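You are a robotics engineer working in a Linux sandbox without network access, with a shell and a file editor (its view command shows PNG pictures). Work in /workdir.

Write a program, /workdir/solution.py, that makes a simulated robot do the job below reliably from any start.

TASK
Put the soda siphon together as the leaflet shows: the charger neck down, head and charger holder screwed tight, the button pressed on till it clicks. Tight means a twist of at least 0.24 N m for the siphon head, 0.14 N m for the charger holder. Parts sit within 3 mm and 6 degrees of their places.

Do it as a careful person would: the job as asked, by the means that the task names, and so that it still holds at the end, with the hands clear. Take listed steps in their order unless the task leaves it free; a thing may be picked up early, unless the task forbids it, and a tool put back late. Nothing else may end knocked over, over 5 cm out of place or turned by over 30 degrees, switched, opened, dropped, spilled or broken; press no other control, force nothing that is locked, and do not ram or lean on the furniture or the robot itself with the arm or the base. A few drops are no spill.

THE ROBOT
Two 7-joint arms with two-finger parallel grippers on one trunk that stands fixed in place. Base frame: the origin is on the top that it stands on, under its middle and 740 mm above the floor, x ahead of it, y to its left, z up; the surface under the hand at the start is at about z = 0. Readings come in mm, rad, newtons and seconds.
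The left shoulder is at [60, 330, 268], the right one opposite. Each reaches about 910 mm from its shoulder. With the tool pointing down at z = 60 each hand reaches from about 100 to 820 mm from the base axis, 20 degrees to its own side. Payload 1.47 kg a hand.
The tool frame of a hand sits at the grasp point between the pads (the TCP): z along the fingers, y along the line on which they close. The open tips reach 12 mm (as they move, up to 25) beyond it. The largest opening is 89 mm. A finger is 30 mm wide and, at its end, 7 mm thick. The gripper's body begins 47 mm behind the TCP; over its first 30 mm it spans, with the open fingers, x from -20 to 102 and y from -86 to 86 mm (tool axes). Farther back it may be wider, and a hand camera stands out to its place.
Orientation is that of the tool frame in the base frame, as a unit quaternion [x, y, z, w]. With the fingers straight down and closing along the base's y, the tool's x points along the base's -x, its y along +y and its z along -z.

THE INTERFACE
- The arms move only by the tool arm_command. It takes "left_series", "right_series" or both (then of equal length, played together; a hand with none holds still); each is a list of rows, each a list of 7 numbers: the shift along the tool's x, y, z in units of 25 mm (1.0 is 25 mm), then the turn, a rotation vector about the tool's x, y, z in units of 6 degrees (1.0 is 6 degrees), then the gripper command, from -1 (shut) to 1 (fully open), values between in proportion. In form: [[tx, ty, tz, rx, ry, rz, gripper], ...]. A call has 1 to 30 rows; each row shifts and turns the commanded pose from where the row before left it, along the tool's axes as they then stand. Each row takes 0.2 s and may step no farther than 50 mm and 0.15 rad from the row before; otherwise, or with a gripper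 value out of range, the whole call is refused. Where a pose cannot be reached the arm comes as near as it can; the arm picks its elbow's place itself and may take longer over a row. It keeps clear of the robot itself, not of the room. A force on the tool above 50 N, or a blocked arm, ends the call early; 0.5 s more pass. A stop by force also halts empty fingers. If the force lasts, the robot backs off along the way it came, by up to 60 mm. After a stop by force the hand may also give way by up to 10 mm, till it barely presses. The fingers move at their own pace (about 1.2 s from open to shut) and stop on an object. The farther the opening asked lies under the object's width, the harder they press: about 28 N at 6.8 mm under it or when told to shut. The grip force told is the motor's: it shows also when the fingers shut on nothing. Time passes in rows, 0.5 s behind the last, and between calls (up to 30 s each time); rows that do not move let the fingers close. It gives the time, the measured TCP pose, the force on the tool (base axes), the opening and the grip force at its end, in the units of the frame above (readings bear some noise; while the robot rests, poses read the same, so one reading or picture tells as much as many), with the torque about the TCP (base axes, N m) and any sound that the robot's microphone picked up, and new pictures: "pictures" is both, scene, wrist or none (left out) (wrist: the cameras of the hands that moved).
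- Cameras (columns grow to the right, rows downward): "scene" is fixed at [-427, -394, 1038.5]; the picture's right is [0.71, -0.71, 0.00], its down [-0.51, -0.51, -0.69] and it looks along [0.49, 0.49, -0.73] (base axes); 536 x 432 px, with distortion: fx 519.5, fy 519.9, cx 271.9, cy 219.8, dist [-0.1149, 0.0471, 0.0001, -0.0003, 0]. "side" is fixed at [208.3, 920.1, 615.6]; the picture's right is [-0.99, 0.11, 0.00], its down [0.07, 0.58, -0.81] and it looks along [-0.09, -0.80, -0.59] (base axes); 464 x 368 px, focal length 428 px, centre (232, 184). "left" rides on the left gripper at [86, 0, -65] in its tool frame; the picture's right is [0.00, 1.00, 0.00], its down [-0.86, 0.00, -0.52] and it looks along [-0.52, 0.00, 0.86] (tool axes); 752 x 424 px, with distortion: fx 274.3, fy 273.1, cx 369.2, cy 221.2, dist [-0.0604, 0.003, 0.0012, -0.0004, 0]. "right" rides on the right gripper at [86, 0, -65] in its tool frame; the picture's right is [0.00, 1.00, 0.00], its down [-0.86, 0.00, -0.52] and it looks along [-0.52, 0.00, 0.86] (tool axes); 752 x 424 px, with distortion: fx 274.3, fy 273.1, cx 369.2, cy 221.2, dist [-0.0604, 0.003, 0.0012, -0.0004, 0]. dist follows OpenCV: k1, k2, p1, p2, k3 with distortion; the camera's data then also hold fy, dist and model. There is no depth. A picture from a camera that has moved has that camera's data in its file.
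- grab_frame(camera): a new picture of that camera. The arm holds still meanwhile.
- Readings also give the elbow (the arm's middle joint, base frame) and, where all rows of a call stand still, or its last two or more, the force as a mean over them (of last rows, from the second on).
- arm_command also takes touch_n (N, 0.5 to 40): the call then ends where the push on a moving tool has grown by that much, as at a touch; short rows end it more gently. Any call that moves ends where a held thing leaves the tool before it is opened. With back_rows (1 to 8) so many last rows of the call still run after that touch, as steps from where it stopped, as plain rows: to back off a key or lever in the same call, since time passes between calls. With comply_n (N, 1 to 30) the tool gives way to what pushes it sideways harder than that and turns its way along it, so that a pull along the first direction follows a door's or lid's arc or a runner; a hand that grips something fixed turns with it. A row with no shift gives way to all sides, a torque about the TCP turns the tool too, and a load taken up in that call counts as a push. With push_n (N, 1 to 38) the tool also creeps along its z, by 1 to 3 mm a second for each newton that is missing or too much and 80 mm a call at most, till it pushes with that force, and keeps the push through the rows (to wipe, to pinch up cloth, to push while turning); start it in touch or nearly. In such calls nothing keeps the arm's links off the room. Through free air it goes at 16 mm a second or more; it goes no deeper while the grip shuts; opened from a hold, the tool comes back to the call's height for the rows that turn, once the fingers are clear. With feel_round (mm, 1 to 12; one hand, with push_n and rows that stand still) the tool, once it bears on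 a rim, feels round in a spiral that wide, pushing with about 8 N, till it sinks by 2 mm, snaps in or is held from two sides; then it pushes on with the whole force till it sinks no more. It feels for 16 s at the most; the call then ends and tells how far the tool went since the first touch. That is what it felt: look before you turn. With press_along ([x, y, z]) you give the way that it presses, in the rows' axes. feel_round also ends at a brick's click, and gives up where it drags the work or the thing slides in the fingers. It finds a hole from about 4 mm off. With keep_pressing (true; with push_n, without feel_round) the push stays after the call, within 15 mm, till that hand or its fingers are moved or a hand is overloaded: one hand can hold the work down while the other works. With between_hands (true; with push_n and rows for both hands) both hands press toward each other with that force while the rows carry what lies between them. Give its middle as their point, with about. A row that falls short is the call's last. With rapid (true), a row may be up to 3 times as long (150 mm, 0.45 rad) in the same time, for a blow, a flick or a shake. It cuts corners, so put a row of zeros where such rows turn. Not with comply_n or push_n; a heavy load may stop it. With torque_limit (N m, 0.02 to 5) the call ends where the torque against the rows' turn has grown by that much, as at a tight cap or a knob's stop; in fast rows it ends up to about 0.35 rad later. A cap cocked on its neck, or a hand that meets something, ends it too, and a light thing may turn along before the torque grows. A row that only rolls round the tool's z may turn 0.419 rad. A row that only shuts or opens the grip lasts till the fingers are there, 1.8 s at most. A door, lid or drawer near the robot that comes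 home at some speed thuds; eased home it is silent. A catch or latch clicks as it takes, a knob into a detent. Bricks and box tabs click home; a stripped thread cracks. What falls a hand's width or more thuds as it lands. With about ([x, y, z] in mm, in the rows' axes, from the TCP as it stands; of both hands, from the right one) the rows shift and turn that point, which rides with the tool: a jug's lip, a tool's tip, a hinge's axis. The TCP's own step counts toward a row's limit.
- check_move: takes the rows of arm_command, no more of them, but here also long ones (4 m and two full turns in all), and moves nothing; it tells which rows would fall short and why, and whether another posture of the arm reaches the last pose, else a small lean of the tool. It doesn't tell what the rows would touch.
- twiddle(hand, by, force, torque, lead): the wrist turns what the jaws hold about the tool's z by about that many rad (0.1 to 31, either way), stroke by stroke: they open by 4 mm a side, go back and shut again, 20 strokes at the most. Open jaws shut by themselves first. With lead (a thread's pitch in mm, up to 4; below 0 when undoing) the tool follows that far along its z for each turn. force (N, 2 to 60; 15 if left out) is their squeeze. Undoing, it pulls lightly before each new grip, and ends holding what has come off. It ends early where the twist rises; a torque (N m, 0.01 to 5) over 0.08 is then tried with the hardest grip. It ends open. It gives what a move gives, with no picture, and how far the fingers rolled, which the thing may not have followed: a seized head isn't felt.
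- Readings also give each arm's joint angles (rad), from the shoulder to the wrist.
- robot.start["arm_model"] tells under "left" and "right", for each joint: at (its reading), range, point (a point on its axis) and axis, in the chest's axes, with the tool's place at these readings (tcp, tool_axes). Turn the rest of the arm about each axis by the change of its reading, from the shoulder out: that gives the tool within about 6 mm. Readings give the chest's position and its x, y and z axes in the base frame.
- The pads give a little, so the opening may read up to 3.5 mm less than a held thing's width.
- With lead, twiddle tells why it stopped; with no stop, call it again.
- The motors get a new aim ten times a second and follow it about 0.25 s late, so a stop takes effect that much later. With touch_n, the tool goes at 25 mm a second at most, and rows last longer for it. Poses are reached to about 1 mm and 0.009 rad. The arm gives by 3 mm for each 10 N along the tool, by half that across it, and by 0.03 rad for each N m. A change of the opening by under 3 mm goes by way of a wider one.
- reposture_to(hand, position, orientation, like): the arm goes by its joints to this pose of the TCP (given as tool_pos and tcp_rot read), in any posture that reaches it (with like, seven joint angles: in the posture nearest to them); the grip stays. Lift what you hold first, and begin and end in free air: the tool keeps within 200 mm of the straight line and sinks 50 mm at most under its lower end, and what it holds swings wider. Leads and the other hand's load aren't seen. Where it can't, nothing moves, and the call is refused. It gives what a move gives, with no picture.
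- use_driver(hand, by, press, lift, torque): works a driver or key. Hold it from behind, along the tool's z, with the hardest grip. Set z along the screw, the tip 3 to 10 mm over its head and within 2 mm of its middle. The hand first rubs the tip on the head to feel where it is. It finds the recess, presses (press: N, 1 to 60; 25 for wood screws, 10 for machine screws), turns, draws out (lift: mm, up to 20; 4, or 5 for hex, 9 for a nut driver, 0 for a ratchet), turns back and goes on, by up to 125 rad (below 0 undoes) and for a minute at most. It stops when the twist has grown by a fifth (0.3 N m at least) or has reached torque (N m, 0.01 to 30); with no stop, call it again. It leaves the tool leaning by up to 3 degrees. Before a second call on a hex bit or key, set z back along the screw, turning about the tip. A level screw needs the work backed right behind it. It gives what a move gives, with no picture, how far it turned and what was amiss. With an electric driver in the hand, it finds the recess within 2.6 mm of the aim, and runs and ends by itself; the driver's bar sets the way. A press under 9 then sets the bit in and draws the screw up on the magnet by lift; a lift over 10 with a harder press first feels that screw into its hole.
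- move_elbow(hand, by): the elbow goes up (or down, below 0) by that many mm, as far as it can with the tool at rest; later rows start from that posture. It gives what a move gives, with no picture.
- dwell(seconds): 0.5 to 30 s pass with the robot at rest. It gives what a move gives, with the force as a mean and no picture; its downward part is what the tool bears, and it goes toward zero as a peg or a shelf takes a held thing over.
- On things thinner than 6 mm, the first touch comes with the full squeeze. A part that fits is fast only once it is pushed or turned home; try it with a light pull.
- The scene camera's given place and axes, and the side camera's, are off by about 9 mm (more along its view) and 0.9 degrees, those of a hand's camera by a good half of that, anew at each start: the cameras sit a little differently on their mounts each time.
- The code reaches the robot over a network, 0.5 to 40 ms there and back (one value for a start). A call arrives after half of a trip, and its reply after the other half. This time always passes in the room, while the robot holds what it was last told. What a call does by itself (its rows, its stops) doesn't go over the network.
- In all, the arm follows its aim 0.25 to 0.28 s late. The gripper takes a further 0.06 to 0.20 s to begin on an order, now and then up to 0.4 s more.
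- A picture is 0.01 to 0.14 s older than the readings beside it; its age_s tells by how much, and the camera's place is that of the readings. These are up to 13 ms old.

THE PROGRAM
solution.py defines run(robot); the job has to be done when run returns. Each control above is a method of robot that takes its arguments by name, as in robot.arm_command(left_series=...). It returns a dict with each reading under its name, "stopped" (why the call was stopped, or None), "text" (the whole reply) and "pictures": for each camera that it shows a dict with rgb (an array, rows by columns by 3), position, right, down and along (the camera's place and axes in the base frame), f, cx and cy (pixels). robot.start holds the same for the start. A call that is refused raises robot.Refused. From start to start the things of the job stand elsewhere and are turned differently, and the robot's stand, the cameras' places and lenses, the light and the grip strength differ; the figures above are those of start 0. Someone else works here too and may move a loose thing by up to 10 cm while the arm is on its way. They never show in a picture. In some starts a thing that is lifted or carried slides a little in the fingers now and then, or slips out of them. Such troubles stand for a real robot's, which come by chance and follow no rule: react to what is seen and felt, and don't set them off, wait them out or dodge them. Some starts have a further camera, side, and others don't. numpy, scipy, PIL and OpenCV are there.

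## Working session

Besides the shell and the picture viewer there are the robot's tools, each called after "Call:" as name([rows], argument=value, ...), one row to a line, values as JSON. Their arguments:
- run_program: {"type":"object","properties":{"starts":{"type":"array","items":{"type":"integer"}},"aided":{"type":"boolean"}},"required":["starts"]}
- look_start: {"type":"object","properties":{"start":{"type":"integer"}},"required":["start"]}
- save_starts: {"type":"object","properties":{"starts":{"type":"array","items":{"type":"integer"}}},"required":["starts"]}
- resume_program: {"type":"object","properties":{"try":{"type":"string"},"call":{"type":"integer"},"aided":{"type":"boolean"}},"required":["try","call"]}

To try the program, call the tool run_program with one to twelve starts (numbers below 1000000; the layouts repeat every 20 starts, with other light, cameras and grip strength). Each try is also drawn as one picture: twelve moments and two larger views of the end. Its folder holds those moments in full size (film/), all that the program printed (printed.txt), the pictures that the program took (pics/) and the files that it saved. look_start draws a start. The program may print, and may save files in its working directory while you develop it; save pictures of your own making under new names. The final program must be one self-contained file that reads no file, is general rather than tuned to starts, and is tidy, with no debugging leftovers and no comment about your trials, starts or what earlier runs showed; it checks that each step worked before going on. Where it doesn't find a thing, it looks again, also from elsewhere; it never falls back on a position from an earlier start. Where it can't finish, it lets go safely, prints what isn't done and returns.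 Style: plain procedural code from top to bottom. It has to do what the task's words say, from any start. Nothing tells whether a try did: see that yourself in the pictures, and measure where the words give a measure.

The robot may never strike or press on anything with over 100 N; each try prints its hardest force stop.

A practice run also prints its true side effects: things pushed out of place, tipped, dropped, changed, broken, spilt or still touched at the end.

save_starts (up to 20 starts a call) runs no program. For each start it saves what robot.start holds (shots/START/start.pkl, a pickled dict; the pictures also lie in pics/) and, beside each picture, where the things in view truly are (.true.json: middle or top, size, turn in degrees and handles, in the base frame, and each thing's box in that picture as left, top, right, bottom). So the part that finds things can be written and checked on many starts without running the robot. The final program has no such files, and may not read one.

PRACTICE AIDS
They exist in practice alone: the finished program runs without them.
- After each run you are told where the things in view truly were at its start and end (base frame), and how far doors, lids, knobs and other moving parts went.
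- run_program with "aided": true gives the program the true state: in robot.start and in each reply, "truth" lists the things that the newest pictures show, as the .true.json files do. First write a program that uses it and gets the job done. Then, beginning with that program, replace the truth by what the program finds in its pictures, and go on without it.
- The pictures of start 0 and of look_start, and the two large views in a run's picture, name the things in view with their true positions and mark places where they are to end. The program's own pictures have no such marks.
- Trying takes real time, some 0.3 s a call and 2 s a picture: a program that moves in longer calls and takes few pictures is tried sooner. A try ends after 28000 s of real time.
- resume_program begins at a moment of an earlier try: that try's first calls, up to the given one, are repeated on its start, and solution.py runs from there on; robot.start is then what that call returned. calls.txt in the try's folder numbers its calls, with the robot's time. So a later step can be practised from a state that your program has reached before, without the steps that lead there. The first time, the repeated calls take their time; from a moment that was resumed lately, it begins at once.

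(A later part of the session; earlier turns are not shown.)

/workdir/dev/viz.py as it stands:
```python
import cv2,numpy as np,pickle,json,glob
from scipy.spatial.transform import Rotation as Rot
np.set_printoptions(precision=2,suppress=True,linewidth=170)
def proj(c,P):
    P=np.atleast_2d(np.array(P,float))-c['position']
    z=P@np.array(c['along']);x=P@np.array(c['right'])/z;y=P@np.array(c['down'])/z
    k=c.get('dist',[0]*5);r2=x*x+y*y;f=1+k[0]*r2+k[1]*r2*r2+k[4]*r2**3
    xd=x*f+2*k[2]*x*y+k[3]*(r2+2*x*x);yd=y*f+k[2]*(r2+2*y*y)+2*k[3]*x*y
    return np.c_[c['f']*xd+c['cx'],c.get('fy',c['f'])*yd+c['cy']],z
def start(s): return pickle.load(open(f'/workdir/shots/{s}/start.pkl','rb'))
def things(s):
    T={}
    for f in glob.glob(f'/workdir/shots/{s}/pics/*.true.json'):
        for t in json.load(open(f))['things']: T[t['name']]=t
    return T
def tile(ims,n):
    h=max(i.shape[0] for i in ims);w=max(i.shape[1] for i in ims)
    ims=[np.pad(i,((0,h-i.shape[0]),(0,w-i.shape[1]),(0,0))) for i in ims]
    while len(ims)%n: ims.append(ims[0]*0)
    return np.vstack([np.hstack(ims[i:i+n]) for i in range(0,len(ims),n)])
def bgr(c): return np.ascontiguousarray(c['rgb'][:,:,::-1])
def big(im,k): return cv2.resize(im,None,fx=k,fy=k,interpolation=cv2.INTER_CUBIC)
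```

```bash
cd /workdir; cat dev/p5_fit.py dev/p6_find.py dev/p7_survey.py
```

```text
# ---------------------------------------------------------------- fitting a thing's outline to pictures

# from logarithms of red, green and blue to lightness, redness and yellowness
TINTS = np.array([[0.2, 0.2, 0.2], [1.0, -1.0, 0.0], [0.4, 0.4, -0.8]], np.float32)
DARK = 25.0
PAINT_TINTS = np.log(np.array(list(PAINTS.values())) + DARK) @ TINTS.T


def tints_of(view, blur):
    return cv2.transform(np.log(cv2.GaussianBlur(view['rgb'].astype(np.float32), (0, 0), blur) + DARK), TINTS)


def slopes_of(view, blur):
    """How the tints change along a picture's rows and columns, strong and weak edges made more alike."""
    if blur not in view:
        tints = tints_of(view, blur)
        slopes = [cv2.Scharr(tints, -1, 1, 0) / 32, cv2.Scharr(tints, -1, 0, 1) / 32]
        energy = cv2.GaussianBlur((slopes[0] ** 2 + slopes[1] ** 2).sum(-1), (0, 0), 1.5 + 1.5 * blur)
        view[blur] = [slope / np.sqrt(2.5 * energy + (0.02 / (1 + blur)) ** 2)[..., None] for slope in slopes]
    return view[blur]


def middle_of(name, pose):
    return pose[0] + pose[1][:, 2] * HEIGHT[name] / 2


def outline(view, name, pose, around):
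    """The edges that a thing at a pose would show in a view, among other things; None if hardly any."""
    origin, middle = camera_of(view)[0], middle_of(name, pose)
    pixel = np.linalg.norm(middle - origin) / view['lens'][0, 0]
    own = solids_of(name, pose)
    spacing = max(2.5 * pixel, HEIGHT[name] / 50, 0.02 * max(solid.get('half', [0])[0] for solid in own))
    spots, directions = map(np.vstack, zip(*[edges_of(solid, origin, spacing) for solid in own]))
    inside = project(view, spots)[1]
    if inside.sum() < 12:
        return None
    spots, directions = spots[inside], directions[inside]
    solids = own + (finger_solids(view) if view['name'] in HANDS else [])
    for other, other_pose in around.items():
        off_sight = np.linalg.norm(np.cross(middle_of(other, other_pose) - origin, unit(middle - origin)))
        if other != name and off_sight < SPAN[name] + SPAN[other]:
            solids += solids_of(other, other_pose)
    far = np.linalg.norm(spots - origin, axis=1)
    rays = (spots - origin) / far[:, None]
    across = np.cross(rays, directions)
    weights = np.linalg.norm(across, axis=1)
    across = unit(across + 1e-9)
    both = unit(np.vstack([rays + side * across / view['lens'][0, 0] for side in (-1, 1)]))
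    fars, paints, normals = [values.reshape(2, len(spots), *values.shape[1:]) for values in cast(solids, origin, both)]
    shown = (fars.max(0) > far - 1 - 2 * pixel) & (np.abs(fars.min(0) - far) * weights < 8 + 4 * pixel)
    shown &= (paints[0] != paints[1]) | (np.linalg.norm(normals[0] - normals[1], axis=1) > 0.8)
    shown &= robot_depth(view, rays, fingers=False) > far
    if shown.sum() < 8:
        return None
    spots, directions, across, paints = spots[shown], directions[shown], across[shown], paints[:, shown]
    pixels = project(view, spots)[0]
    normal = unit(project(view, spots + 0.1 * directions)[0] - pixels + 1e-9) @ [[0, 1], [-1, 0]]
    normal *= np.sign(((project(view, spots + across)[0] - pixels) * normal).sum(1, keepdims=True))
    change = PAINT_TINTS[paints[1]] - PAINT_TINTS[paints[0]]
    mirror = (paints == PAINT_NAMES.index('chrome')).any(0) & (paints != PAINT_NAMES.index('black')).all(0)
    sure = np.minimum(np.linalg.norm(change, axis=1) / 0.3, 1) * np.where(mirror, 0.2, 0.75)
    weights = weights[shown] * (0.3 + sure) * np.minimum(spacing / (2.5 * pixel), 1.5)
    return {'view': view, 'spots': spots, 'pixels': pixels, 'normal': normal.astype(np.float32), 'weights': weights,
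            'change': (unit(change + 1e-9) * sure[:, None]).astype(np.float32), 'unsure': (1 - sure).astype(np.float32)}


def edge_match(edges, pixels, blur):
    """How well the picture shows each edge at these pixels: up to about 1."""
    by_column, by_row = [sample(slope, pixels) for slope in slopes_of(edges['view'], blur)]
    u, v = edges['normal'][:, :1], edges['normal'][:, 1:]
    across, along = u * by_column + v * by_row, u * by_row - v * by_column
    clean = np.sqrt(np.einsum('...i,...i', across, across)) - np.sqrt(np.einsum('...i,...i', along, along))
    return np.einsum('...i,...i', across, edges['change']) + edges['unsure'] * clean


def moved(name, pose, step):
    """A pose after a shift and a turn about the thing's middle."""
    middle, turn = middle_of(name, pose), turn_by(step[3:])
    return middle + step[:3] + turn @ (pose[0] - middle), turn @ pose[1]


def fit_pose(name, views, guess, doubts, around=None, blurs=(2.0, 0.7, 0.7)):
    """Fit a thing's outline to the views. Each row of doubts is a shift and turn by which the guess may be off.

    Returns the pose, how well the edges match there (0 to about 0.8), and how much edge was in view."""
    around = world if around is None else around
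    doubts = np.array(doubts, float)
    best, spread = np.zeros(len(doubts)), np.eye(len(doubts))
    for stage, blur in enumerate(blurs):
        pose, start = moved(name, guess, best @ doubts), best
        outlines = [edges for edges in (outline(view, name, pose, around) for view in views) if edges]
        if not outlines:
            return guess, 0.0, 0.0
        for edges in outlines:
            shifts = doubts[:, None, :3] + np.cross(doubts[:, None, 3:], edges['spots'] - middle_of(name, pose))
            edges['drift'] = (project(edges['view'], edges['spots'] + 0.05 * shifts)[0] - edges['pixels']) / 0.05
        drift = np.hstack([edges['drift'].reshape(len(doubts), -1) for edges in outlines])
        if stage:
            spread = np.linalg.inv(np.eye(len(doubts)) + drift @ drift.T / drift.shape[1] / blurs[stage - 1] ** 2)
        for round_ in range(len(doubts) + 1):
            count = 100 * len(doubts) if stage == round_ == 0 else 25 * len(doubts)
            tries = np.vstack([best, state['dice'].multivariate_normal(best, spread, count)])
            scores = sum(edge_match(edges, edges['pixels'] + np.tensordot(tries - start, edges['drift'], 1), blur) @ edges['weights']
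                         for edges in outlines)
            order = np.argsort(0.5 * (tries ** 2).sum(1) - scores / 5)
            elite = tries[order[:3 * len(doubts)]]
            best, match = elite[0], scores[order[0]]
            spread = 0.1 * spread + 1.2 * (elite - best).T @ (elite - best) / len(elite)
    amount = sum(edges['weights'].sum() for edges in outlines)
    return moved(name, guess, best @ doubts), match / amount, amount


def level_doubts(shift, turn=0.0):
    """The doubts of a thing that stands on a level."""
    return [[shift, 0, 0, 0, 0, 0], [0, shift, 0, 0, 0, 0]] + ([[0, 0, 0, 0, 0, turn]] if turn else [])


# ---------------------------------------------------------------- finding the things on the table

# lightness, redness and yellowness that a paint shows against the table
SEEN_TINTS = {'teal': (-0.45, -0.58, -0.22), 'white': (0.09, -0.03, -0.11), 'grey': (-0.03, -0.04, -0.12),
              'red': (-0.3, 0.68, 0.33), 'black': (-0.66, -0.03, -0.1), 'yellow': (-0.13, 0.11, 0.58),
              'gold': (-0.38, 0.2, 0.55), 'wood': (-0.14, 0.18, 0.22)}

# height, radius and paint of the rings by which a standing thing shows
MARKS = {'bottle': [(40, 0, 'teal'), (100, 20, 'teal')], 'level tube': [(40, 12, 'white')], 'gasket': [(7, 11, 'red')],
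         'head': [(12, 0, 'black'), (40, 19, 'black')], 'button': [(12, 4, 'yellow')],
         'charger': [(25, 0, 'gold'), (50, 0, 'gold')], 'holder': [(25, 0, 'black'), (70, 8, 'grey')], 'rack': [(40, 0, 'wood')]}
CELL = 4.0


def table_cells(step, margin):
    """A grid of spots on the table."""
    centre, axes = state['table']
    x, y = [np.arange(margin - size / 2, size / 2 - margin, step) for size in TABLE_SIZE]
    return np.stack([*np.meshgrid(x, y, indexing='ij'), np.zeros((len(x), len(y)))], -1) @ axes.T + centre


def prepare(view):
    """Give a view its tints against the table's, and the depths at which the robot or the leaflet hides things."""
    if 'tints' not in view:
        view['depth'] = depth_map(view, solids_of('leaflet', world['leaflet']) if 'leaflet' in world else ())
        tints = tints_of(view, 0.8)
        weights, pixels = sight_in(view, table_cells(12, 15))
        view['tints'] = tints - np.median(sample(tints, pixels[weights > 0]) if weights.any() else tints[0], 0)
    return view


def sight_in(view, points):
    """How well a prepared view shows each point, from 0 to 1, and at which pixel."""
    pixels, inside = project(view, points)
    far = np.linalg.norm(points - camera_of(view)[0], axis=-1)
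    return (inside & (far < sample(view['depth'], pixels)) & (far < 900)) * np.minimum((450 / far) ** 2, 1), pixels


def paint_maps(views, cells, marks):
    """For each height and paint: how much the views agree that this paint is at this height over each cell."""
    sums = {mark: 0.0 for mark in marks}
    seen = {height: 0.2 for height, _ in marks}
    for view in map(prepare, views):
        for height in seen:
            weights, pixels = sight_in(view, cells + UP * height)
            seen[height] = seen[height] + weights
            tints = sample(view['tints'], pixels)
            for paint in [paint for at, paint in marks if at == height]:
                wanted = np.array(SEEN_TINTS[paint], np.float32)
                off = (tints - wanted) / (np.array([0.17, 0.04, 0.02], np.float32) + np.abs(wanted) * [0.1, 0.3, 0.3])
                sums[height, paint] = sums[height, paint] + weights * np.exp(-0.5 * np.einsum('...i,...i', off, off))
    return {mark: (total / seen[mark[0]]).astype(np.float32) for mark, total in sums.items()}


def likely_spots(maps, cells, marks, free, count):
    """The free cells where the marks show best, each with how well."""
    likeness = 1.0
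    for height, radius, paint in marks:
        ring = np.exp(-(np.hypot(*np.mgrid[-7:8, -7:8]) - radius / CELL) ** 2).astype(np.float32)
        likeness = likeness * (cv2.filter2D(maps[height, paint], -1, ring / ring.sum()).clip(0) + 0.02) ** (1 / len(marks))
    likeness = (likeness - cv2.GaussianBlur(likeness, (0, 0), 40 / CELL)) * free
    peaks = (likeness == ndimage.maximum_filter(likeness, 9)) & (likeness > 0.04)
    order = np.argsort(-likeness[peaks])[:count]
    return list(zip(cells[peaks][order], likeness[peaks][order]))


def nearest_views(views, point, count):
    seeing = [view for view in views if sight_in(prepare(view), point[None])[0][0] > 0]
    return sorted(seeing, key=lambda view: np.linalg.norm(camera_of(view)[0] - point))[:count]


def match_at(name, views, pose, blur=1.4):
    """How well a thing's outline at a pose matches the views."""
    outlines = [edges for edges in (outline(view, name, pose, world) for view in views) if edges]
    total = sum(edge_match(edges, edges['pixels'], blur) @ edges['weights'] for edges in outlines)
    return total / (5 + sum(edges['weights'].sum() for edges in outlines))


def fit_standing(name, views, foot, doubt):
    """Fit an upright thing near a spot; for the head, find which way the spout points too."""
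    views = nearest_views(views, foot + UP * HEIGHT[name] * 0.6, 5)
    pose, match, amount = fit_pose(name, views, standing(*foot), level_doubts(doubt))
    if name == 'head' and match > 0.15:
        pose = max((standing(*pose[0], yaw) for yaw in np.arange(20) * math.pi / 10), key=lambda p: match_at(name, views[:3], p, 2.0))
        pose, match, amount = fit_pose(name, views, pose, level_doubts(1.5, 0.15))
    return pose, match * amount / (amount + 5)


def find_leaflet(views, spots):
    """The leaflet is the sloping sheet on which most of the spots lie that were matched between pictures."""
    spots = spots[on_table(spots, -20) & (spots[:, 2] > 12) & (spots[:, 2] < LEAFLET_SIZE[2])]
    best, most = None, 25
    for yaw in np.radians(np.arange(0, 360, 1.0)):
        local = spots @ turn_by(UP * yaw)
        feet = local[:, 1] - local[:, 2] / math.tan(LEAFLET_SLOPE)
        counts, bins = np.histogram(feet, np.arange(-1500, 1500, 4))
        near = np.abs(feet - bins[np.convolve(counts, [1, 1], 'same').argmax()]) < 6
        if near.sum() > most:
            middle = np.percentile(local[near, 0], [2, 98]).mean(), np.median(feet[near]) + LEAFLET_SIZE[1] / 2, 0
            best, most = standing(*turn_by(UP * yaw) @ middle, yaw), near.sum()
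    if best is None:
        return None
    doubts = [[*(25 * best[1][:, 0]), 0, 0, 0], [*(3 * best[1][:, 1]), 0, 0, 0], [0, 0, 0, 0, 0, 0.01]]
    pose, match, amount = fit_pose('leaflet', views, best, doubts)
    log('leaflet', most, pose[0] - best[0], match)  #DEV
    return pose


def find_rack(views, cells, wood):
    """The rack is the largest patch of wood colour."""
    patches, count = ndimage.label(cv2.GaussianBlur(wood, (0, 0), 2.0) > max(0.4 * wood.max(), 0.1))
    if not count:
        return None
    spots = cells[patches == 1 + np.bincount(patches.ravel())[1:].argmax()]
    lengthwise = np.linalg.svd(spots - spots.mean(0), full_matrices=False)[2][0]
    guess = standing(*spots.mean(0), math.atan2(lengthwise[1], lengthwise[0]))
    doubts = [[*(12 * lengthwise), 0, 0, 0], [*(5 * np.cross(UP, lengthwise)), 0, 0, 0], [0, 0, 0, 0, 0, 0.05]]
    pose, match, _ = fit_pose('rack', nearest_views(views, guess[0] + UP * 40, 5), guess, doubts)
    log('rack', len(spots), pose[0] - guess[0], match)  #DEV
    return pose if match > 0.25 else None


def find_standing(names, views, near=None):
    """Look for parts that stand on the table, anywhere or near a spot, and note those that show."""
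    cells = table_cells(CELL, 5)
    if near is not None:
        close = np.argwhere(np.linalg.norm(cells - near * [1, 1, 0], axis=-1) < 190)
        if not len(close):
            return
        cells = cells[close[:, 0].min():close[:, 0].max() + 1, close[:, 1].min():close[:, 1].max() + 1]
    maps = paint_maps(views, cells, {(height, paint) for name in names for height, _, paint in MARKS[name]})
    if 'rack' in names and (pose := find_rack(views, cells, maps[40, 'wood'])):
        world['rack'] = pose
    free = room_distance(cells + UP * 20) > 2
    found = []
    for name in [name for name in names if name != 'rack']:
        for foot, likeness in likely_spots(maps, cells, MARKS[name], free, 4):
            pose, match = fit_standing(name, views, foot, 4.0)
            found.append((match + 0.5 * likeness, name, pose))
            state.setdefault('cands', []).append((name, likeness, match, pose, foot))  #DEV
    for score, name, pose in sorted(found, key=lambda entry: -entry[0]):
        if score > 0.5 and name not in world and room_distance(pose[0] + UP * 7) > 5:
            world[name] = pose


# ---------------------------------------------------------------- looking round

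def sight_of(view, points):
    """How well a view shows each point, from 0 to 1."""
    way = points - camera_of(view)[0]
    far = np.linalg.norm(way, axis=1)
    seen = project(view, points)[1] & (robot_depth(view, way / far[:, None]) > far)
    return seen * np.minimum((480 / far) ** 2, 1)


def high_postures(hand, count):
    """Postures, by chance, from which the hand looks down on the table from over all things on it."""
    joints = state['dice'].uniform([-2.0, -0.9, 0, 1.2, -0.45, -0.45, -2.8], [2.5, 0.2, 0, 2.5, 0.45, 0.45, 2.8], (30 * count, 7))
    joints[:, 5] += math.pi - joints[:, 3] - joints[:, 1]
    places, rots = tool_poses(hand, joints)
    chosen = np.flatnonzero((places[:, 2] > 340) & (places[:, 2] < 420) & (rots[:, 2, :] @ [-0.52, 0, 0.86] < -0.72))[:3 * count]
    chosen = chosen[clearance(hand, joints[chosen], WIDEST) > 26][:count]
    return [(joints[i], (places[i], rots[i])) for i in chosen]


def survey(points, count):
    """Take so many pictures with the hands that each point is seen well in several."""
    for hand in HANDS:
        park(hand)
    options = [(hand, joints, sight_of(planned_view(hand, joints, tool), points))
               for hand in HANDS if state['load'][hand] is None for joints, tool in high_postures(hand, 120)]
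    wanted, chosen = np.ones(len(points)), []
    for _ in range(count):
        spent = [hand for hand in HANDS if sum(other == hand for other, _ in chosen) >= 0.6 * count + 0.5]
        gains = [(hand not in spent) * (wanted @ sight) for hand, _, sight in options]
        hand, joints, sight = options.pop(int(np.argmax(gains)))
        wanted *= 1 - 0.55 * sight
        chosen.append((hand, joints))
    state['wanted'] = wanted  #DEV
    views = []
    for hand in HANDS:
        for joints in sorted((joints for other, joints in chosen if other == hand), key=lambda joints: joints[0]):
            if travel(hand, joints):
                views.append(take_view(hand))
        park(hand)
    return views
```

```bash
cd /workdir; cat dev/devlog.py dev/off.py dev/mock.py dev/x_collect.py
```

```text
import pickle, time
np.set_printoptions(precision=2, suppress=True, linewidth=200)
def log(*a):
    print('[%.0f]' % state['now']['time_s'], *a)
def log_call(hand, what, like=None):
    now = state['now']
    state['calls'] = state.get('calls', 0) + 1
    extra = [l for l in now['text'].split('\n') if l and not l.startswith(('time_s', 'left_', 'right_', 'chest', 'left joints', 'right joints', 'stops so far', 'hardest press', 'stopped', 'The force'))]
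    if now['stopped'] or extra or state.get('verbose'):
        log('  call', hand, what, np.array(now[hand + '_tool_pos']), 'F', np.array(now[hand + '_ft_force']), 'T', np.array(now[hand + '_wrist_torque']), 'w', now[hand + '_opening'], now[hand + '_gripper_force'], (now['stopped'] or '')[:110], extra or '')
    if like is not None and np.abs(like - joints_of(hand)).max() > 0.3:
        log('  POSTURE differs', like, joints_of(hand))
LONG = {'bottle': 'siphon bottle', 'level tube': 'level tube', 'riser tube': 'riser tube', 'gasket': 'gasket ring', 'head': 'siphon head', 'button': 'push button', 'charger': 'gas charger', 'holder': 'charger holder', 'rack': 'tube holder', 'leaflet': 'soda siphon leaflet'}
def true_world(truth):
    out = {}
    for t in truth or []:
        for short, long in LONG.items():
            if t['name'] == long:
                yaw = math.radians(t['yaw']); c = np.array(t['centre'], float)
                if short == 'head': c = c - 27.5 * heading(yaw)
                out[short] = standing(c[0], c[1], t['foot_top_z'][0], yaw)
    return out
def dump(cam, name):
    r = state['robot'].grab_frame(camera=cam)
    d = {k: v for k, v in state['now'].items() if k not in ('pictures', 'text', 'truth')}
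    d['pic'] = r['pictures'][cam]; d['cam'] = cam; d['truth'] = r.get('truth')
    pickle.dump(d, open(name + '.pkl', 'wb'))
    return d
def show(d, *names):
    for t in d.get('truth') or []:
        if any(n in t['name'] for n in names): log('   truth', t['name'], t['centre'], t['yaw'], t['tilt'], t['foot_top_z'])
def begin0(robot):
    state.update(robot=robot, now=robot.start, width={h: WIDEST for h in HANDS}, load={h: None for h in HANDS}, dice=np.random.default_rng(0), mount={}, trail={h: [] for h in HANDS}); state['keep above'] = 0.0
def keep_view(view, reply={}):
    state['truth'] = {**state.get('truth', {}), **true_world(reply.get('truth'))}
    state['nview'] = state.get('nview', 0) + 1
    if state.get('save', True):
        pickle.dump({k: v for k, v in view.items()} | {'n': state['nview'], 't': state['now']['time_s'], 'mounts': dict(state['mount']), 'world': dict(world), 'load': dict(state['load']), 'tag': state.get('tag'), 'truth': dict(state['truth']), 'raw truth': reply.get('truth')}, open('view%03d.pkl' % state['nview'], 'wb'))
import sys,glob,os,pickle,json
sys.path.insert(0,'/workdir/dev')
import viz
from viz import tile,big
_src=''.join(open(f).read() for f in sorted(glob.glob('/workdir/dev/p[0-9]*.py')))+open('/workdir/dev/devlog.py').read()
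open('/tmp/all_src.py','w').write(_src)
exec(compile(_src,'/tmp/all_src.py','exec'))
def fresh(st):
    class R: start=st
    state.clear();world.clear();begin0(R)
def old_view(f):
    d=pickle.load(open(f,'rb'));state['now']=d;v=make_view(d['cam'],d['pic']);v['file']=os.path.basename(f);return v
def bgr(v): return np.ascontiguousarray(v['rgb'][:,:,::-1])
exec(open('/workdir/dev/mock.py').read())
def load_views(run):
    V=[pickle.load(open(f,'rb')) for f in sorted(glob.glob(f'/workdir/runs/{run}/view*.pkl'))]
    return V
def set_joints(v):
    state['now']=dict(state['now'])
    for h in HANDS: state['now'][h+'_joint angles']=list(v['joints'][h]); state['now'][h+'_opening']=v['openings'][h]
def layout(s):
    st=viz.start(s); state.clear(); world.clear(); begin0(Mock(st)); state['save']=False
    vs=[make_view(n,p) for n,p in st['pictures'].items()]
    state['table']=pickle.load(open('/workdir/dev/tabs.pkl','rb'))[s%20]
    W=true_world(list(viz.things(s%20+20).values())); W.update(true_world(list(viz.things(s%20).values())))
    W.setdefault('rack',(W['riser tube'][0]*[1,1,0],W['riser tube'][1]))
    W.setdefault('leaflet',standing(480,40,0,math.radians(-150)))
    world.update(W)
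def load_run(run, quiet=True):
    s=int(run.split('start')[1]); V=load_views(run)
    st=viz.start(s) if s<40 else viz.start(s%20)
    state.clear(); world.clear(); begin0(Mock(st)); state['save']=False
    for v in V:
        if v['name'] in HANDS: state.setdefault(v['name']+' view',v)
    c=f'/tmp/cal_{run}.pkl'
    if os.path.exists(c): state['mount'],state['points'],state['table']=pickle.load(open(c,'rb'))
    else:
        S=[v for v in V if v['tag'] in ('start','survey')]; find_table(S[:4])
        state['points']=calibrate([v for v in S if v['name'] in HANDS]); pickle.dump((state['mount'],state['points'],state['table']),open(c,'wb'))
    T={}
    for v in V[::-1]: T.update(v['truth'])
    if 'riser tube' in T: T.setdefault('rack',(T['riser tube'][0]*[1,1,0],T['riser tube'][1]))
    return V,T
def draw_fit(v,name,pose,around,k=4,size=110):
    e=outline(v,name,pose,around); c=project(v,middle_of(name,pose))[0]
    x0,y0=int(c[0])-size//2,int(c[1])-size//2
    im=cv2.warpAffine(bgr(v),np.array([[k,0,(-x0+.5)*k-.5],[0,k,(-y0+.5)*k-.5]]),(size*k,size*k),flags=cv2.INTER_CUBIC)
    if e:
        m=edge_match(e,e['pixels'],0.7)
        for p,q in zip(e['pixels'],m): cv2.circle(im,(int(((p[0]-x0+.5)*k-.5)*16),int(((p[1]-y0+.5)*k-.5)*16)),16,(0,255,0) if q>.4 else (255,255,0) if q>.1 else (255,0,255),-1,cv2.LINE_AA,4)
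    return im
# kinematic stand-in for the robot (dev only)
import copy
class Mock:
    class Refused(Exception): pass
    def __init__(s, start):
        s.start = start; s.now = {k: v for k, v in start.items() if k != 'pictures'}; s.now['stopped'] = None; s.now['text'] = ''; s.n = 0; s.hook = None
    def put(s, hand, q):
        p, r = tool_poses(hand, q[None]); s.now = dict(s.now)
        s.now[hand + '_joint angles'] = list(q); s.now[hand + '_tool_pos'] = list(p[0]); s.now[hand + '_tcp_rot'] = list(Rotation.from_matrix(r[0]).as_quat())
    def reposture_to(s, hand, position, orientation, like):
        d = np.abs(np.array(like) - s.now[hand + '_joint angles']).max(); s.put(hand, np.array(like)); s.now['time_s'] += 1 + d; s.n += 1; return s.now
    def grab_frame(s, camera):
        return {'pictures': {camera: s.start['pictures'][camera]}}

GR = {'bottle': (122, 36, 60), 'level tube': (32, 32, 52), 'riser tube': (124, 12, 40), 'gasket': (1, 31, 50), 'head': (50, 26, 46), 'button': (3, 19, 40), 'charger': (35, 18, 40), 'holder': (38, 36, 58)}
def run(robot):
    begin0(robot)
    state['tag'] = 'start'
    views = [make_view(n, p) for n, p in robot.start['pictures'].items()]
    for v in views: keep_view(v, robot.start)
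    find_table(views); state['keep above'] = 275.0
    cells = table_cells(35, 20).reshape(-1, 3); cells = cells[(room_distance(cells + UP * 30) > 25) & (wall_distance(cells) > 200)]
    state['tag'] = 'survey'
    views += survey(cells + UP * 20, 12)
    log('survey done', len(views))
    state['keep above'] = 0.0
    world.update(state['truth'])
    if 'leaflet' not in world: return
    if 'rack' not in world: world['rack'] = (world['riser tube'][0] * [1, 1, 0], world['riser tube'][1])
    for name, (tip, w, pre) in GR.items():
        if name not in world: log('missing', name); continue
        foot = world[name][0]
        stages = [[(foot + UP * (tip + up + 12 * abs(math.sin(l))) - tip_reach(w) * tool_down(y, l)[:, 2], tool_down(y, l)) for up in (70, 35, 0)] for y in np.arange(12) * math.pi / 6 for l in (0, 0.25, -0.25)]
        c = sorted([(r - 10 * (i % 3 > 0), h, i, j) for h in HANDS for r, i, j in rate_approaches(h, stages, pre, skip=(name,))], key=lambda t: -t[0])
        for r, h, i, j in c[:4]:
            park(other_hand(h))
            if travel(h, j[0]):
                state['tag'] = name; before = world[name][0]
                take_view(h); world.update(state['truth'])
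                log(name, h, round(r, 1), i % 3, 'moved', world[name][0] - before); break
        else: log('no way', name)
    for h in HANDS: park(h)
```

```bash
cd /workdir; cat dev/x_common.py dev/x_exp3.py dev/x_run.py; cat /tmp/t8.py; ls runs; ls shots
```

```text
def upd(cam='scene', show_names=()):
    r = state['robot'].grab_frame(camera=cam)
    w = true_world(r.get('truth'))
    world.update({k: v for k, v in w.items() if not any(l and l[0] == k for l in state['load'].values())})
    show(r, *show_names)
    return r
def settle(h, goal, n=2):
    for _ in range(n):
        play(h, rows_to(h, goal, 20.0) + still_rows(h, 1))
def best_way(hands, stages, width, load=None, skip=()):
    c = sorted([(r, h, i, j) for h in hands for r, i, j in rate_approaches(h, stages, width, load, skip)], key=lambda t: -t[0])
    for r, h, i, j in c[:6]:
        park(other_hand(h))
        if travel(h, j[0]):
            log('way', h, round(r, 1), j[0])
            return h, i
        if state['now']['stopped']: break
    raise Trouble('no way')
GR = {'bottle': (122, 36, 60), 'level tube': (32, 32, 52), 'riser tube': (124, 12, 40), 'gasket': (1, 31, 50), 'head': (50, 26, 46), 'button': (3, 19, 40), 'charger': (35, 18, 40), 'holder': (38, 36, 58)}
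def pick1(name, hands=HANDS, yaws=None, lift=90, leans=(0,)):
    tip, w, pre = GR[name]
    foot, rot = world[name]
    if yaws is None: yaws = np.arange(12) * math.pi / 6
    stages = [[(foot + UP * (tip + up + 12 * abs(math.sin(l))) - tip_reach(w) * tool_down(y, l)[:, 2], tool_down(y, l)) for up in (lift, 40, 0)] for y in yaws for l in leans]
    h, i = best_way(hands, stages, pre, skip=(name,))
    set_fingers(h, pre)
    settle(h, stages[i][1]); settle(h, stages[i][2])
    set_fingers(h, 0)
    log('gripped', name, opening_of(h), state['now'][h + '_gripper_force'])
    grip = compose(invert(tool_of(h)), world[name])
    slide(h, stages[i][0])
    log('lifted', opening_of(h), tool_of(h)[0] - stages[i][2][0])
    if opening_of(h) < 3:
        set_fingers(h, pre); slide(h, stages[i][0]); upd(h, [name]); upd('scene', [name]); return None
    state['load'][h] = (name, grip); del world[name]
    return h
def carry(h, spot, above, yaws=None, skip=()):
    name, grip = state['load'][h]
    if yaws is None: yaws = np.arange(12) * math.pi / 6
    stages = [[compose(standing(spot[0], spot[1], spot[2] + up, y), invert(grip)) for up in (above + 30, above, 0)] for y in yaws]
    h, i = best_way([h], stages, opening_of(h), state['load'][h], skip)
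    settle(h, stages[i][1])
    return stages[i][2]
def foot_of(h):
    return compose(tool_of(h), state['load'][h][1])[0]
def lower(h, goal, touch=3, stride=3):
    r = slide(h, goal, stride, touch_n=touch)
    log('lowered to foot', foot_of(h), 'F', np.array(state['now'][h + '_ft_force']), r)
def release(h, width, up=60):
    name, grip = state['load'][h]
    world[name] = compose(tool_of(h), grip)
    set_fingers(h, width); state['load'][h] = None
    slide(h, shifted(tool_of(h), UP * up))
def pick(name, **k):
    for _ in range(3):
        h = pick1(name, **k)
        if h: return h
def roll_rows(h, angle, step=0.15):
    n = max(1, math.ceil(abs(angle) / step))
    return [[0, 0, 0, 0, 0, math.degrees(angle / n) / 6, grip_value(state['width'][h])] for _ in range(n)]
def brief(h, tag='', pic=False):
    now = state['now']
    t = {x['name']: x for x in state['robot'].grab_frame(camera=h).get('truth') or []} if pic else {}
    s = ' '.join('%s %s %.0f t%s z%s' % (k[-6:], t[k]['centre'][:2], t[k]['yaw'], t[k]['tilt'], t[k]['foot_top_z'][0]) for k in state.get('watch', ('siphon bottle', 'siphon head')) if k in t)
    extra = [l for l in now['text'].split('\n') if not l.startswith(('time_s', 'left_', 'right_', 'chest', 'left joints', 'right joints', 'stops so far', 'hardest press', 'The force'))]
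    log(tag, np.array(now[h + '_tool_pos']), 'q7 %.2f' % joints_of(h)[6], 'F', np.array(now[h + '_ft_force']), 'Tz', now[h + '_wrist_torque'][2], s, extra)
def cmd(h, rows, **o):
    state['now'] = state['robot'].arm_command(**{h + '_series': rows}, **o)
    return state['now']['stopped']
def side_hold(h, site, skip):
    opts = [(y, math.pi / 2 - 0.4, 92) for y in np.arange(24) * math.pi / 12]
    stages = [[(site + UP * (z + up) - (8 + b) * heading(y), tool_down(y, l)) for b, up in ((90, 40), (45, 0), (0, 0))] for y, l, z in opts]
    for r, i, j in rate_approaches(h, stages, WIDEST, skip=skip):
        if travel(h, j[0]): break
    else: raise Trouble('no side')
    set_fingers(h, WIDEST)
    settle(h, stages[i][1], 1); settle(h, stages[i][2]); set_fingers(h, 0)
    log('side hold', opts[i], opening_of(h), np.array(state['now'][h + '_ft_force']))
    return opts[i][0] + math.pi
def head_yaw(h):
    rot = compose(tool_of(h), state['load'][h][1])[1]
    return math.atan2(rot[1, 0], rot[0, 0])
def run(robot):
    begin0(robot); known16(); del world['head']
    SK = ('bottle', 'riser tube', 'gasket', 'level tube', 'head')
    state['width'].update(left=0, right=44); h = 'right'
    upd(h, ['head', 'bottle']); site = world['bottle'][0] * [1, 1, 0]
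    if abs(world['head'][0][2] - 128) > 2: return
    yaw = math.atan2(world['head'][1][1, 0], world['head'][1][0, 0])
    def grip_body(yaw, z, q7):
        st = [[(site + UP * (z + up), tool_down(yaw + a)) for up in (50, 0)] for a in ((0, math.pi) if yaw else np.arange(12) * .5236)]
        r, i, j = min(rate_approaches(h, st, 70, skip=SK + ('holder', 'charger'), swings=(0,)), key=lambda c: abs(c[2][0][6] - q7))
        set_fingers(h, 70); travel(h, j[0]); settle(h, st[i][0], 1); settle(h, st[i][1]); set_fingers(h, 0)
    p, r = tool_of('left'); set_fingers('left', WIDEST); slide('left', (p - 90 * unit(r[:, 2] * [1, 1, 0]), r)); slide('left', shifted(tool_of('left'), 40 * UP))
    grip_body(yaw, 128 + 24 + tip_reach(51), 2); brief(h, 'body grip'); log(opening_of(h))
    slide(h, shifted(tool_of(h), 2.5 * UP)); cmd(h, roll_rows(h, -2.4, 0.4)); cmd(h, still_rows(h, 3), push_n=6); side_hold('left', site, SK); brief(h, 'back', True); upd('scene')
    for i in range(8):
        r = cmd(h, roll_rows(h, 0.05, 0.025) + still_rows(h, 3), push_n=4); brief(h, 'fine')
        if abs(state['now'][h + '_wrist_torque'][2]) > 0.45: break
    brief(h, 'end', True)
    set_fingers(h, 70); slide(h, shifted(tool_of(h), 60 * UP))
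    p, r = tool_of('left'); set_fingers('left', WIDEST); slide('left', (p - 60 * unit(r[:, 2] * [1, 1, 0]), r)); slide('left', shifted(tool_of('left'), 60 * UP)); park('left')
    upd(h, ['head', 'bottle']); site = world['bottle'][0] * [1, 1, 0]
    yaw = math.atan2(world['head'][1][1, 0], world['head'][1][0, 0])
    # button
    h = pick('button', hands=['right'], leans=(0, 0.2, -0.2)); state['watch'] = ('siphon bottle', 'push button')
    name, grip = state['load'][h]; ty = math.atan2(grip[1][1, 0], -grip[1][0, 0])
    g = carry(h, site + 42 * heading(yaw) + UP * (128 + 47), 25, skip=SK); brief(h, 'over stem', True)
    lower(h, shifted(g, -3 * UP), 2, 2); brief(h, 'touch', True)
    for i in range(12):
        slide(h, shifted(tool_of(h), 0 * UP)) if 0 else cmd(h, [[*(tool_of(h)[1].T @ (-UP * 1.2) / 25), 0, 0, 0, -1]] + still_rows(h, 2)); brief(h, 'press')
        if 'click' in state['now']['text'] or state['now'][h + '_ft_force'][2] > 30: break
    brief(h, 'pressed', True)
    release(h, 40, 50); brief(h, 'off', True)
    # charger
    h = pick('charger', leans=(0, 0.2, -0.2)); state['watch'] = ('siphon bottle', 'gas charger')
    g = carry(h, site + UP * (128 + 45), 40, skip=SK + ('button',)); brief(h, 'over socket', True)
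    lower(h, shifted(g, -8 * UP), 2, 3); brief(h, 'touch', True)
    release(h, 40, 50); brief(h, 'off', True)
    # holder
    h = pick('holder', hands=['right'], leans=(0, 0.2, -0.2, 0.4, -0.4)); state['watch'] = ('siphon bottle', 'charger holder')
    SK += ('button', 'charger')
    g = carry(h, site + UP * (128 + 50), 75, skip=SK); brief(h, 'over charger', True)
    lower(h, shifted(g, -3 * UP), 3, 4); brief(h, 'touch', True); z0 = foot_of(h)[2]
    release(h, 58, 50); brief(h, 'off', True)
    del world['holder']; hw = world['head']
    side_hold('left', site, ('bottle', 'riser tube', 'gasket', 'level tube', 'charger'))
    grip_body(0, z0 + 42 + tip_reach(36), -2.5); brief(h, 'regrip', True)
    for i in range(3):
        state['now'] = robot.twiddle(hand=h, by=9, force=20, torque=0.22, lead=3); brief(h, 'twiddle', True)
        if i and abs(tool_of(h)[0][2] - z) < 0.7: break
        z = tool_of(h)[0][2]
    set_fingers(h, 0)
    for i in range(5):
        r = cmd(h, roll_rows(h, 0.05, 0.025) + still_rows(h, 3), push_n=4); brief(h, 'fine')
        if abs(state['now'][h + '_wrist_torque'][2]) > 0.25: break
    set_fingers(h, 70); slide(h, shifted(tool_of(h), 60 * UP)); upd(h, ['']); upd('scene')
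import sys,time; sys.path.insert(0,'/workdir/dev')
from off import *
GR = {'bottle': (122, 36, 60), 'level tube': (32, 32, 52), 'riser tube': (124, 12, 40), 'gasket': (1, 31, 50), 'head': (50, 26, 46), 'button': (3, 19, 40), 'charger': (35, 18, 40), 'holder': (38, 36, 58)}
for s in range(20):
    layout(s); out=[]; t=time.time()
    for name,(tip,w,pre) in GR.items():
        foot=world[name][0]; res=''
        for leans,parks in (((0,),1),((.25,-.25),1),((.5,-.5),1),((.8,-.8),1),((0,.25,-.25,.5,-.5),3)):
            stages=[[(foot+UP*(tip+up+12*abs(math.sin(l)))-tip_reach(w)*tool_down(y,l)[:,2],tool_down(y,l)) for up in (70,35,0)] for y in np.arange(18)*math.pi/9 for l in leans]
            c=[(r,h,leans[i%len(leans)],k) for h in HANDS for k,b in enumerate(park_postures(other_hand(h))[[0] if parks==1 else [-1,len(park_postures(other_hand(h)))//2]]) for r,i,j in rate_approaches(h,stages,pre,skip=(name,),beside=b)[:1]]
            if c:
                r,h,l,k=max(c); 
                if r>20 and not res: break
                res+=' %s%.0f@%.2g%s'%(h[0],r,l,'P%d'%k if parks>1 else '')
                if r>20: break
            else: res+=' -'
        if res: out.append(name+':'+res)
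        if name!='bottle': del world[name]
    print(s,'%.1fs'%(time.time()-t),'; '.join(out))
002_start18
003_start1
004_start6
004_start7
005_start7
006_start0
007_start16
008_start16
009_start16
010_start16
011_start16
012_start16
013_start16
014_start16
015_start16
016_start16
017_start16
019_start22
019_start23
019_start26
019_start33
0
1
10
11
12
13
14
15
16
17
18
19
2
20
21
22
23
24
25
26
27
28
29
3
30
31
32
33
34
35
36
37
38
39
4
5
6
7
8
9
```

View /workdir/start0/pics/000_scene.png

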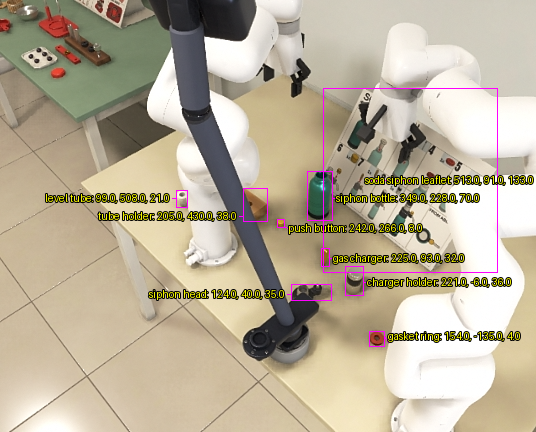

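```bash
cd /workdir; ls runs/017_start16 runs/017_start16/film | head -80; cat runs/017_start16/printed.txt | cut -c1-260
```

```text
runs/017_start16:
calls.txt
film
film.png
pics
printed.txt
solution.py

runs/017_start16/film:
00_227s.png
01_241s.png
02_261s.png
03_276s.png
04_292s.png
05_324s.png
06_341s.png
07_381s.png
08_420s.png
09_451s.png
10_494s.png
11_494s.png
[228]    truth siphon bottle [254.0, -196.0, 70.0] -74.0 0 [0.0, 140.0]
[228]    truth siphon head [273.0, -177.0, 163.0] 45.0 0 [128.0, 198.0]
[240] body grip [ 254.  -195.   174.5] q7 2.86 F [ 1.1 -1.2 -0.6] Tz -0.02  []
[240] 50.4
[261] side hold (np.float64(3.926990816987241), 1.1707963267948966, 92) 59.3 [ 3.  -2.1  0.3]
[261] back [ 255.8 -194.4  174.7] q7 0.85 F [-3.  -0.7 10.4] Tz 0.05 bottle [257.0, -194.0] 63 t0 z0.0 n head [230.0, -195.0] -178 t0 z128.0 []
[262] fine [ 255.  -194.3  174.6] q7 0.88 F [-1.2  1.6  3. ] Tz 0.43  []
[264] fine [ 255.  -194.1  174.5] q7 0.92 F [-1.8  0.9  3.9] Tz 0.4  []
[266] fine [ 254.7 -194.   174.5] q7 0.96 F [-0.7 -0.1  2.9] Tz 0.44  []
[267] fine [ 254.9 -194.1  174.5] q7 0.99 F [-3.4  1.2  5.1] Tz 0.78  []
[267] end [ 254.9 -194.1  174.5] q7 0.99 F [-3.4  1.2  5.1] Tz 0.78 bottle [256.0, -194.0] 62 t0 z0.0 n head [229.0, -191.0] 173 t0 z128.0 []
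[280]    truth siphon bottle [256.0, -194.0, 70.0] 63.0 0 [0.0, 140.0]
[280]    truth siphon head [228.0, -192.0, 163.0] 174.0 0 [128.0, 198.0]
[283] way right 28.4 [ 0.9  -0.33  0.01  2.68 -0.03  0.99 -0.12]
[290] gripped button 18.9 23.7
[292] lifted 18.9 [ 0.02  0.5  89.32]
[295] way right 36.0 [ 0.75 -0.75  0.    2.55 -0.01  1.55 -0.08]
[297] over stem [ 218.  -184.8  230.1] q7 -0.08 F [ 0.6 -1.1  0. ] Tz 0.0 bottle [256.0, -194.0] 63 t0 z0.0 button [214.0, -189.0] -60 t0 z201.0 []
[300]   call right {'touch_n': 2} [ 218.6 -185.7  203.1] F [-0.2  0.  -1.7] T [ 0.   -0.04  0.01] w 18.9 24.2 stopped in row 15 (right hand): the force on the tool changed by as much as was asked; the commanded pose now  ['heard: snap']
[300] lowered to foot [ 214.73 -189.69  173.7 ] F [-0.2  0.  -1.7] stopped in row 15 (right hand): the force on the tool changed by as much as was asked; the commanded pose now lies on the row's line, as far along as the tool got
[300] touch [ 218.6 -185.7  203.1] q7 -0.08 F [-0.2  0.  -1.7] Tz 0.01 bottle [255.0, -194.0] 63 t0 z0.0 button [214.0, -190.0] -60 t0 z174.0 ['heard: snap', "stopped in row 15 (right hand): the force on the tool changed by as much as was asked; the commanded 
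[301] press [ 218.7 -185.7  203.1] q7 -0.08 F [0.3 0.  0.3] Tz 0.05  []
[303] press [ 218.7 -185.6  203.1] q7 -0.08 F [-0.7 -1.   2.6] Tz -0.03  []
[304] press [ 218.8 -185.3  203.2] q7 -0.08 F [-1.8 -0.7  7.4] Tz -0.05  []
[305] press [ 218.7 -185.4  203.1] q7 -0.08 F [-2.3 -0.9  8.6] Tz 0.0  []
[306] press [ 218.7 -185.2  203.1] q7 -0.08 F [-2.2 -1.9 11.6] Tz -0.06  []
[307] press [ 218.5 -185.2  203.4] q7 -0.08 F [-2.8 -2.2 14.4] Tz -0.03  []
[308] press [ 218.6 -184.8  203.4] q7 -0.08 F [-4.4 -2.6 15.8] Tz -0.02  []
[309] press [ 219.2 -184.7  203.2] q7 -0.08 F [-5.6 -1.9 18.3] Tz -0.01  []
[310] press [ 219.  -184.9  202.2] q7 -0.09 F [-5.6 -1.6 18.6] Tz -0.02  []
[312] press [ 218.8 -184.6  201.6] q7 -0.08 F [-4.2 -2.2 20.6] Tz -0.07  []
[313] press [ 219.  -184.2  201.6] q7 -0.08 F [-5.6 -2.8 24.3] Tz -0.08  []
[314] press [ 219.1 -184.6  201.5] q7 -0.08 F [-6.3 -3.3 26.2] Tz -0.09  []
[314] pressed [ 219.1 -184.6  201.5] q7 -0.08 F [-6.3 -3.3 26.2] Tz -0.09 bottle [256.0, -194.0] 63 t0 z0.0 button [215.0, -189.0] -58 t0 z174.0 []
[316]   call right {} [ 218.9 -184.6  201.8] F [-1.   1.   1.2] T [ 0.01 -0.02  0.02] w 40.1 0.0  ['heard: pop']
[317] off [ 218.7 -186.9  240. ] q7 -0.09 F [-0.2  0.1 -0.6] Tz 0.02 bottle [256.0, -194.0] 63 t0 z0.0 button [215.0, -189.0] -58 t0 z174.0 []
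[321] way right 36.0 [ 1.38  0.02  0.    2.25 -0.    0.87 -1.76]
[327] gripped charger 17.9 24.2
[329] lifted 17.9 [ 0.7 -1.4 90.6]
[331] way right 36.0 [ 0.6  -0.84 -0.    2.5   0.    1.49 -0.61]
[333] over socket [ 256.6 -194.3  272.5] q7 -0.62 F [-0.2  0.3 -0.6] Tz -0.04 bottle [256.0, -194.0] 63 t0 z0.0 harger [256.0, -194.0] 176 t1 z210.0 []
[336]   call right {'touch_n': 2} [ 256.1 -194.4  236.4] F [ 0.3 -0.2  0.3] T [-0.01  0.01 -0.03] w 17.9 24.3 stopped in row 14 (right hand): the force on the tool changed by as much as was asked; the commanded pose now  
[336] lowered to foot [ 255.97 -194.27  176.2 ] F [ 0.3 -0.2  0.3] stopped in row 14 (right hand): the force on the tool changed by as much as was asked; the commanded pose now lies on the row's line, as far along as the tool got
[336] touch [ 256.1 -194.4  236.4] q7 -0.61 F [ 0.3 -0.2  0.3] Tz -0.03 bottle [256.0, -194.0] 63 t0 z0.0 harger [256.0, -194.0] 176 t0 z174.0 ["stopped in row 14 (right hand): the force on the tool changed by as much as was asked; the commanded pose now lies 
[339] off [ 255.5 -194.9  287.7] q7 -0.62 F [-0.7 -0.1  0.3] Tz 0.02 bottle [256.0, -194.0] 63 t0 z0.0 harger [256.0, -194.0] 176 t0 z174.0 []
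[344] way right 8.1 [ 1.24 -0.75  0.08  2.87 -0.24  1.31  2.43]
[351] gripped holder 36.2 24.0
[352] lifted 36.2 [ 0.72  0.43 90.11]
[355] way right 35.4 [ 0.76 -0.48  0.04  2.13 -0.16  1.85  2.66]
[357] over charger [ 259.3 -185.9  318.2] q7 2.65 F [ 0.1 -0.8 -1.2] Tz -0.01 bottle [254.0, -194.0] 63 t0 z0.0 holder [256.0, -195.0] -150 t0 z253.0 []
[361]   call right {'touch_n': 3} [ 259.3 -185.6  262.7] F [-0.8 -0.2 -0.3] T [0.02 0.06 0.01] w 36.2 23.8 stopped in row 16 (right hand): the force on the tool changed by as much as was asked; the commanded pose now  
[361] lowered to foot [ 256.16 -194.17  197.2 ] F [-0.8 -0.2 -0.3] stopped in row 16 (right hand): the force on the tool changed by as much as was asked; the commanded pose now lies on the row's line, as far along as the tool got
[361] touch [ 259.3 -185.6  262.7] q7 2.67 F [-0.8 -0.2 -0.3] Tz 0.01 bottle [254.0, -194.0] 63 t0 z0.0 holder [256.0, -195.0] -150 t0 z197.0 ["stopped in row 16 (right hand): the force on the tool changed by as much as was asked; the commanded pose now lies o
[363] off [ 259.4 -185.4  313. ] q7 2.63 F [-0.2 -0.3 -0.6] Tz 0.02 bottle [254.0, -194.0] 63 t0 z0.0 holder [254.0, -194.0] -150 t0 z186.0 []
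[376] side hold (np.float64(3.926990816987241), 1.1707963267948966, 92) 59.2 [-0.7 -0.5  0.5]
[389] regrip [ 255.7 -194.3  263.1] q7 -2.51 F [-0.5 -1.6  0.8] Tz 0.02 bottle [255.0, -195.0] 64 t0 z0.0 holder [255.0, -194.0] -149 t0 z186.0 []
[420] twiddle [ 254.6 -195.6  258.6] q7 -0.10 F [0.1 0.1 0.8] Tz 0.02 bottle [255.0, -195.0] 64 t0 z0.0 holder [255.0, -195.0] 54 t0 z182.0 ['fingers rolled: 9.006', 'strokes: 4']
[451] twiddle [ 255.2 -195.6  254.7] q7 2.23 F [-0.7  0.  -0.1] Tz -0.03 bottle [255.0, -195.0] 65 t0 z0.0 holder [255.0, -195.0] -102 t0 z178.0 ['fingers rolled: 9.006', 'strokes: 4']
[489] twiddle [ 254.8 -194.8  251.4] q7 2.10 F [ 0.1 -0.3  0. ] Tz 0.01 bottle [255.0, -195.0] 65 t0 z0.0 holder [255.0, -195.0] -148 t0 z174.0 ['fingers rolled: 6.283', 'strokes: 4', 'stopped: the twist at the wrist rose to the torque asked for']
[492] fine [ 254.9 -194.4  251.4] q7 2.13 F [-0.5 -0.9  5.5] Tz 0.46  []
[494]    truth siphon bottle [255.0, -195.0, 70.0] 65.0 0 [0.0, 140.0]
[494]    truth gas charger [255.0, -195.0, 206.0] -169.0 0 [174.0, 238.0]
[494]    truth siphon head [227.0, -193.0, 163.0] 176.0 0 [128.0, 198.0]
[494]    truth push button [214.0, -192.0, 182.0] -56.0 0 [174.0, 189.0]
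[494]    truth charger holder [255.0, -195.0, 210.0] -148.0 0 [174.0, 246.0]
[494]    truth soda siphon leaflet [551.0, -27.0, 133.0] -76.0 0 [0.0, 265.0]
```

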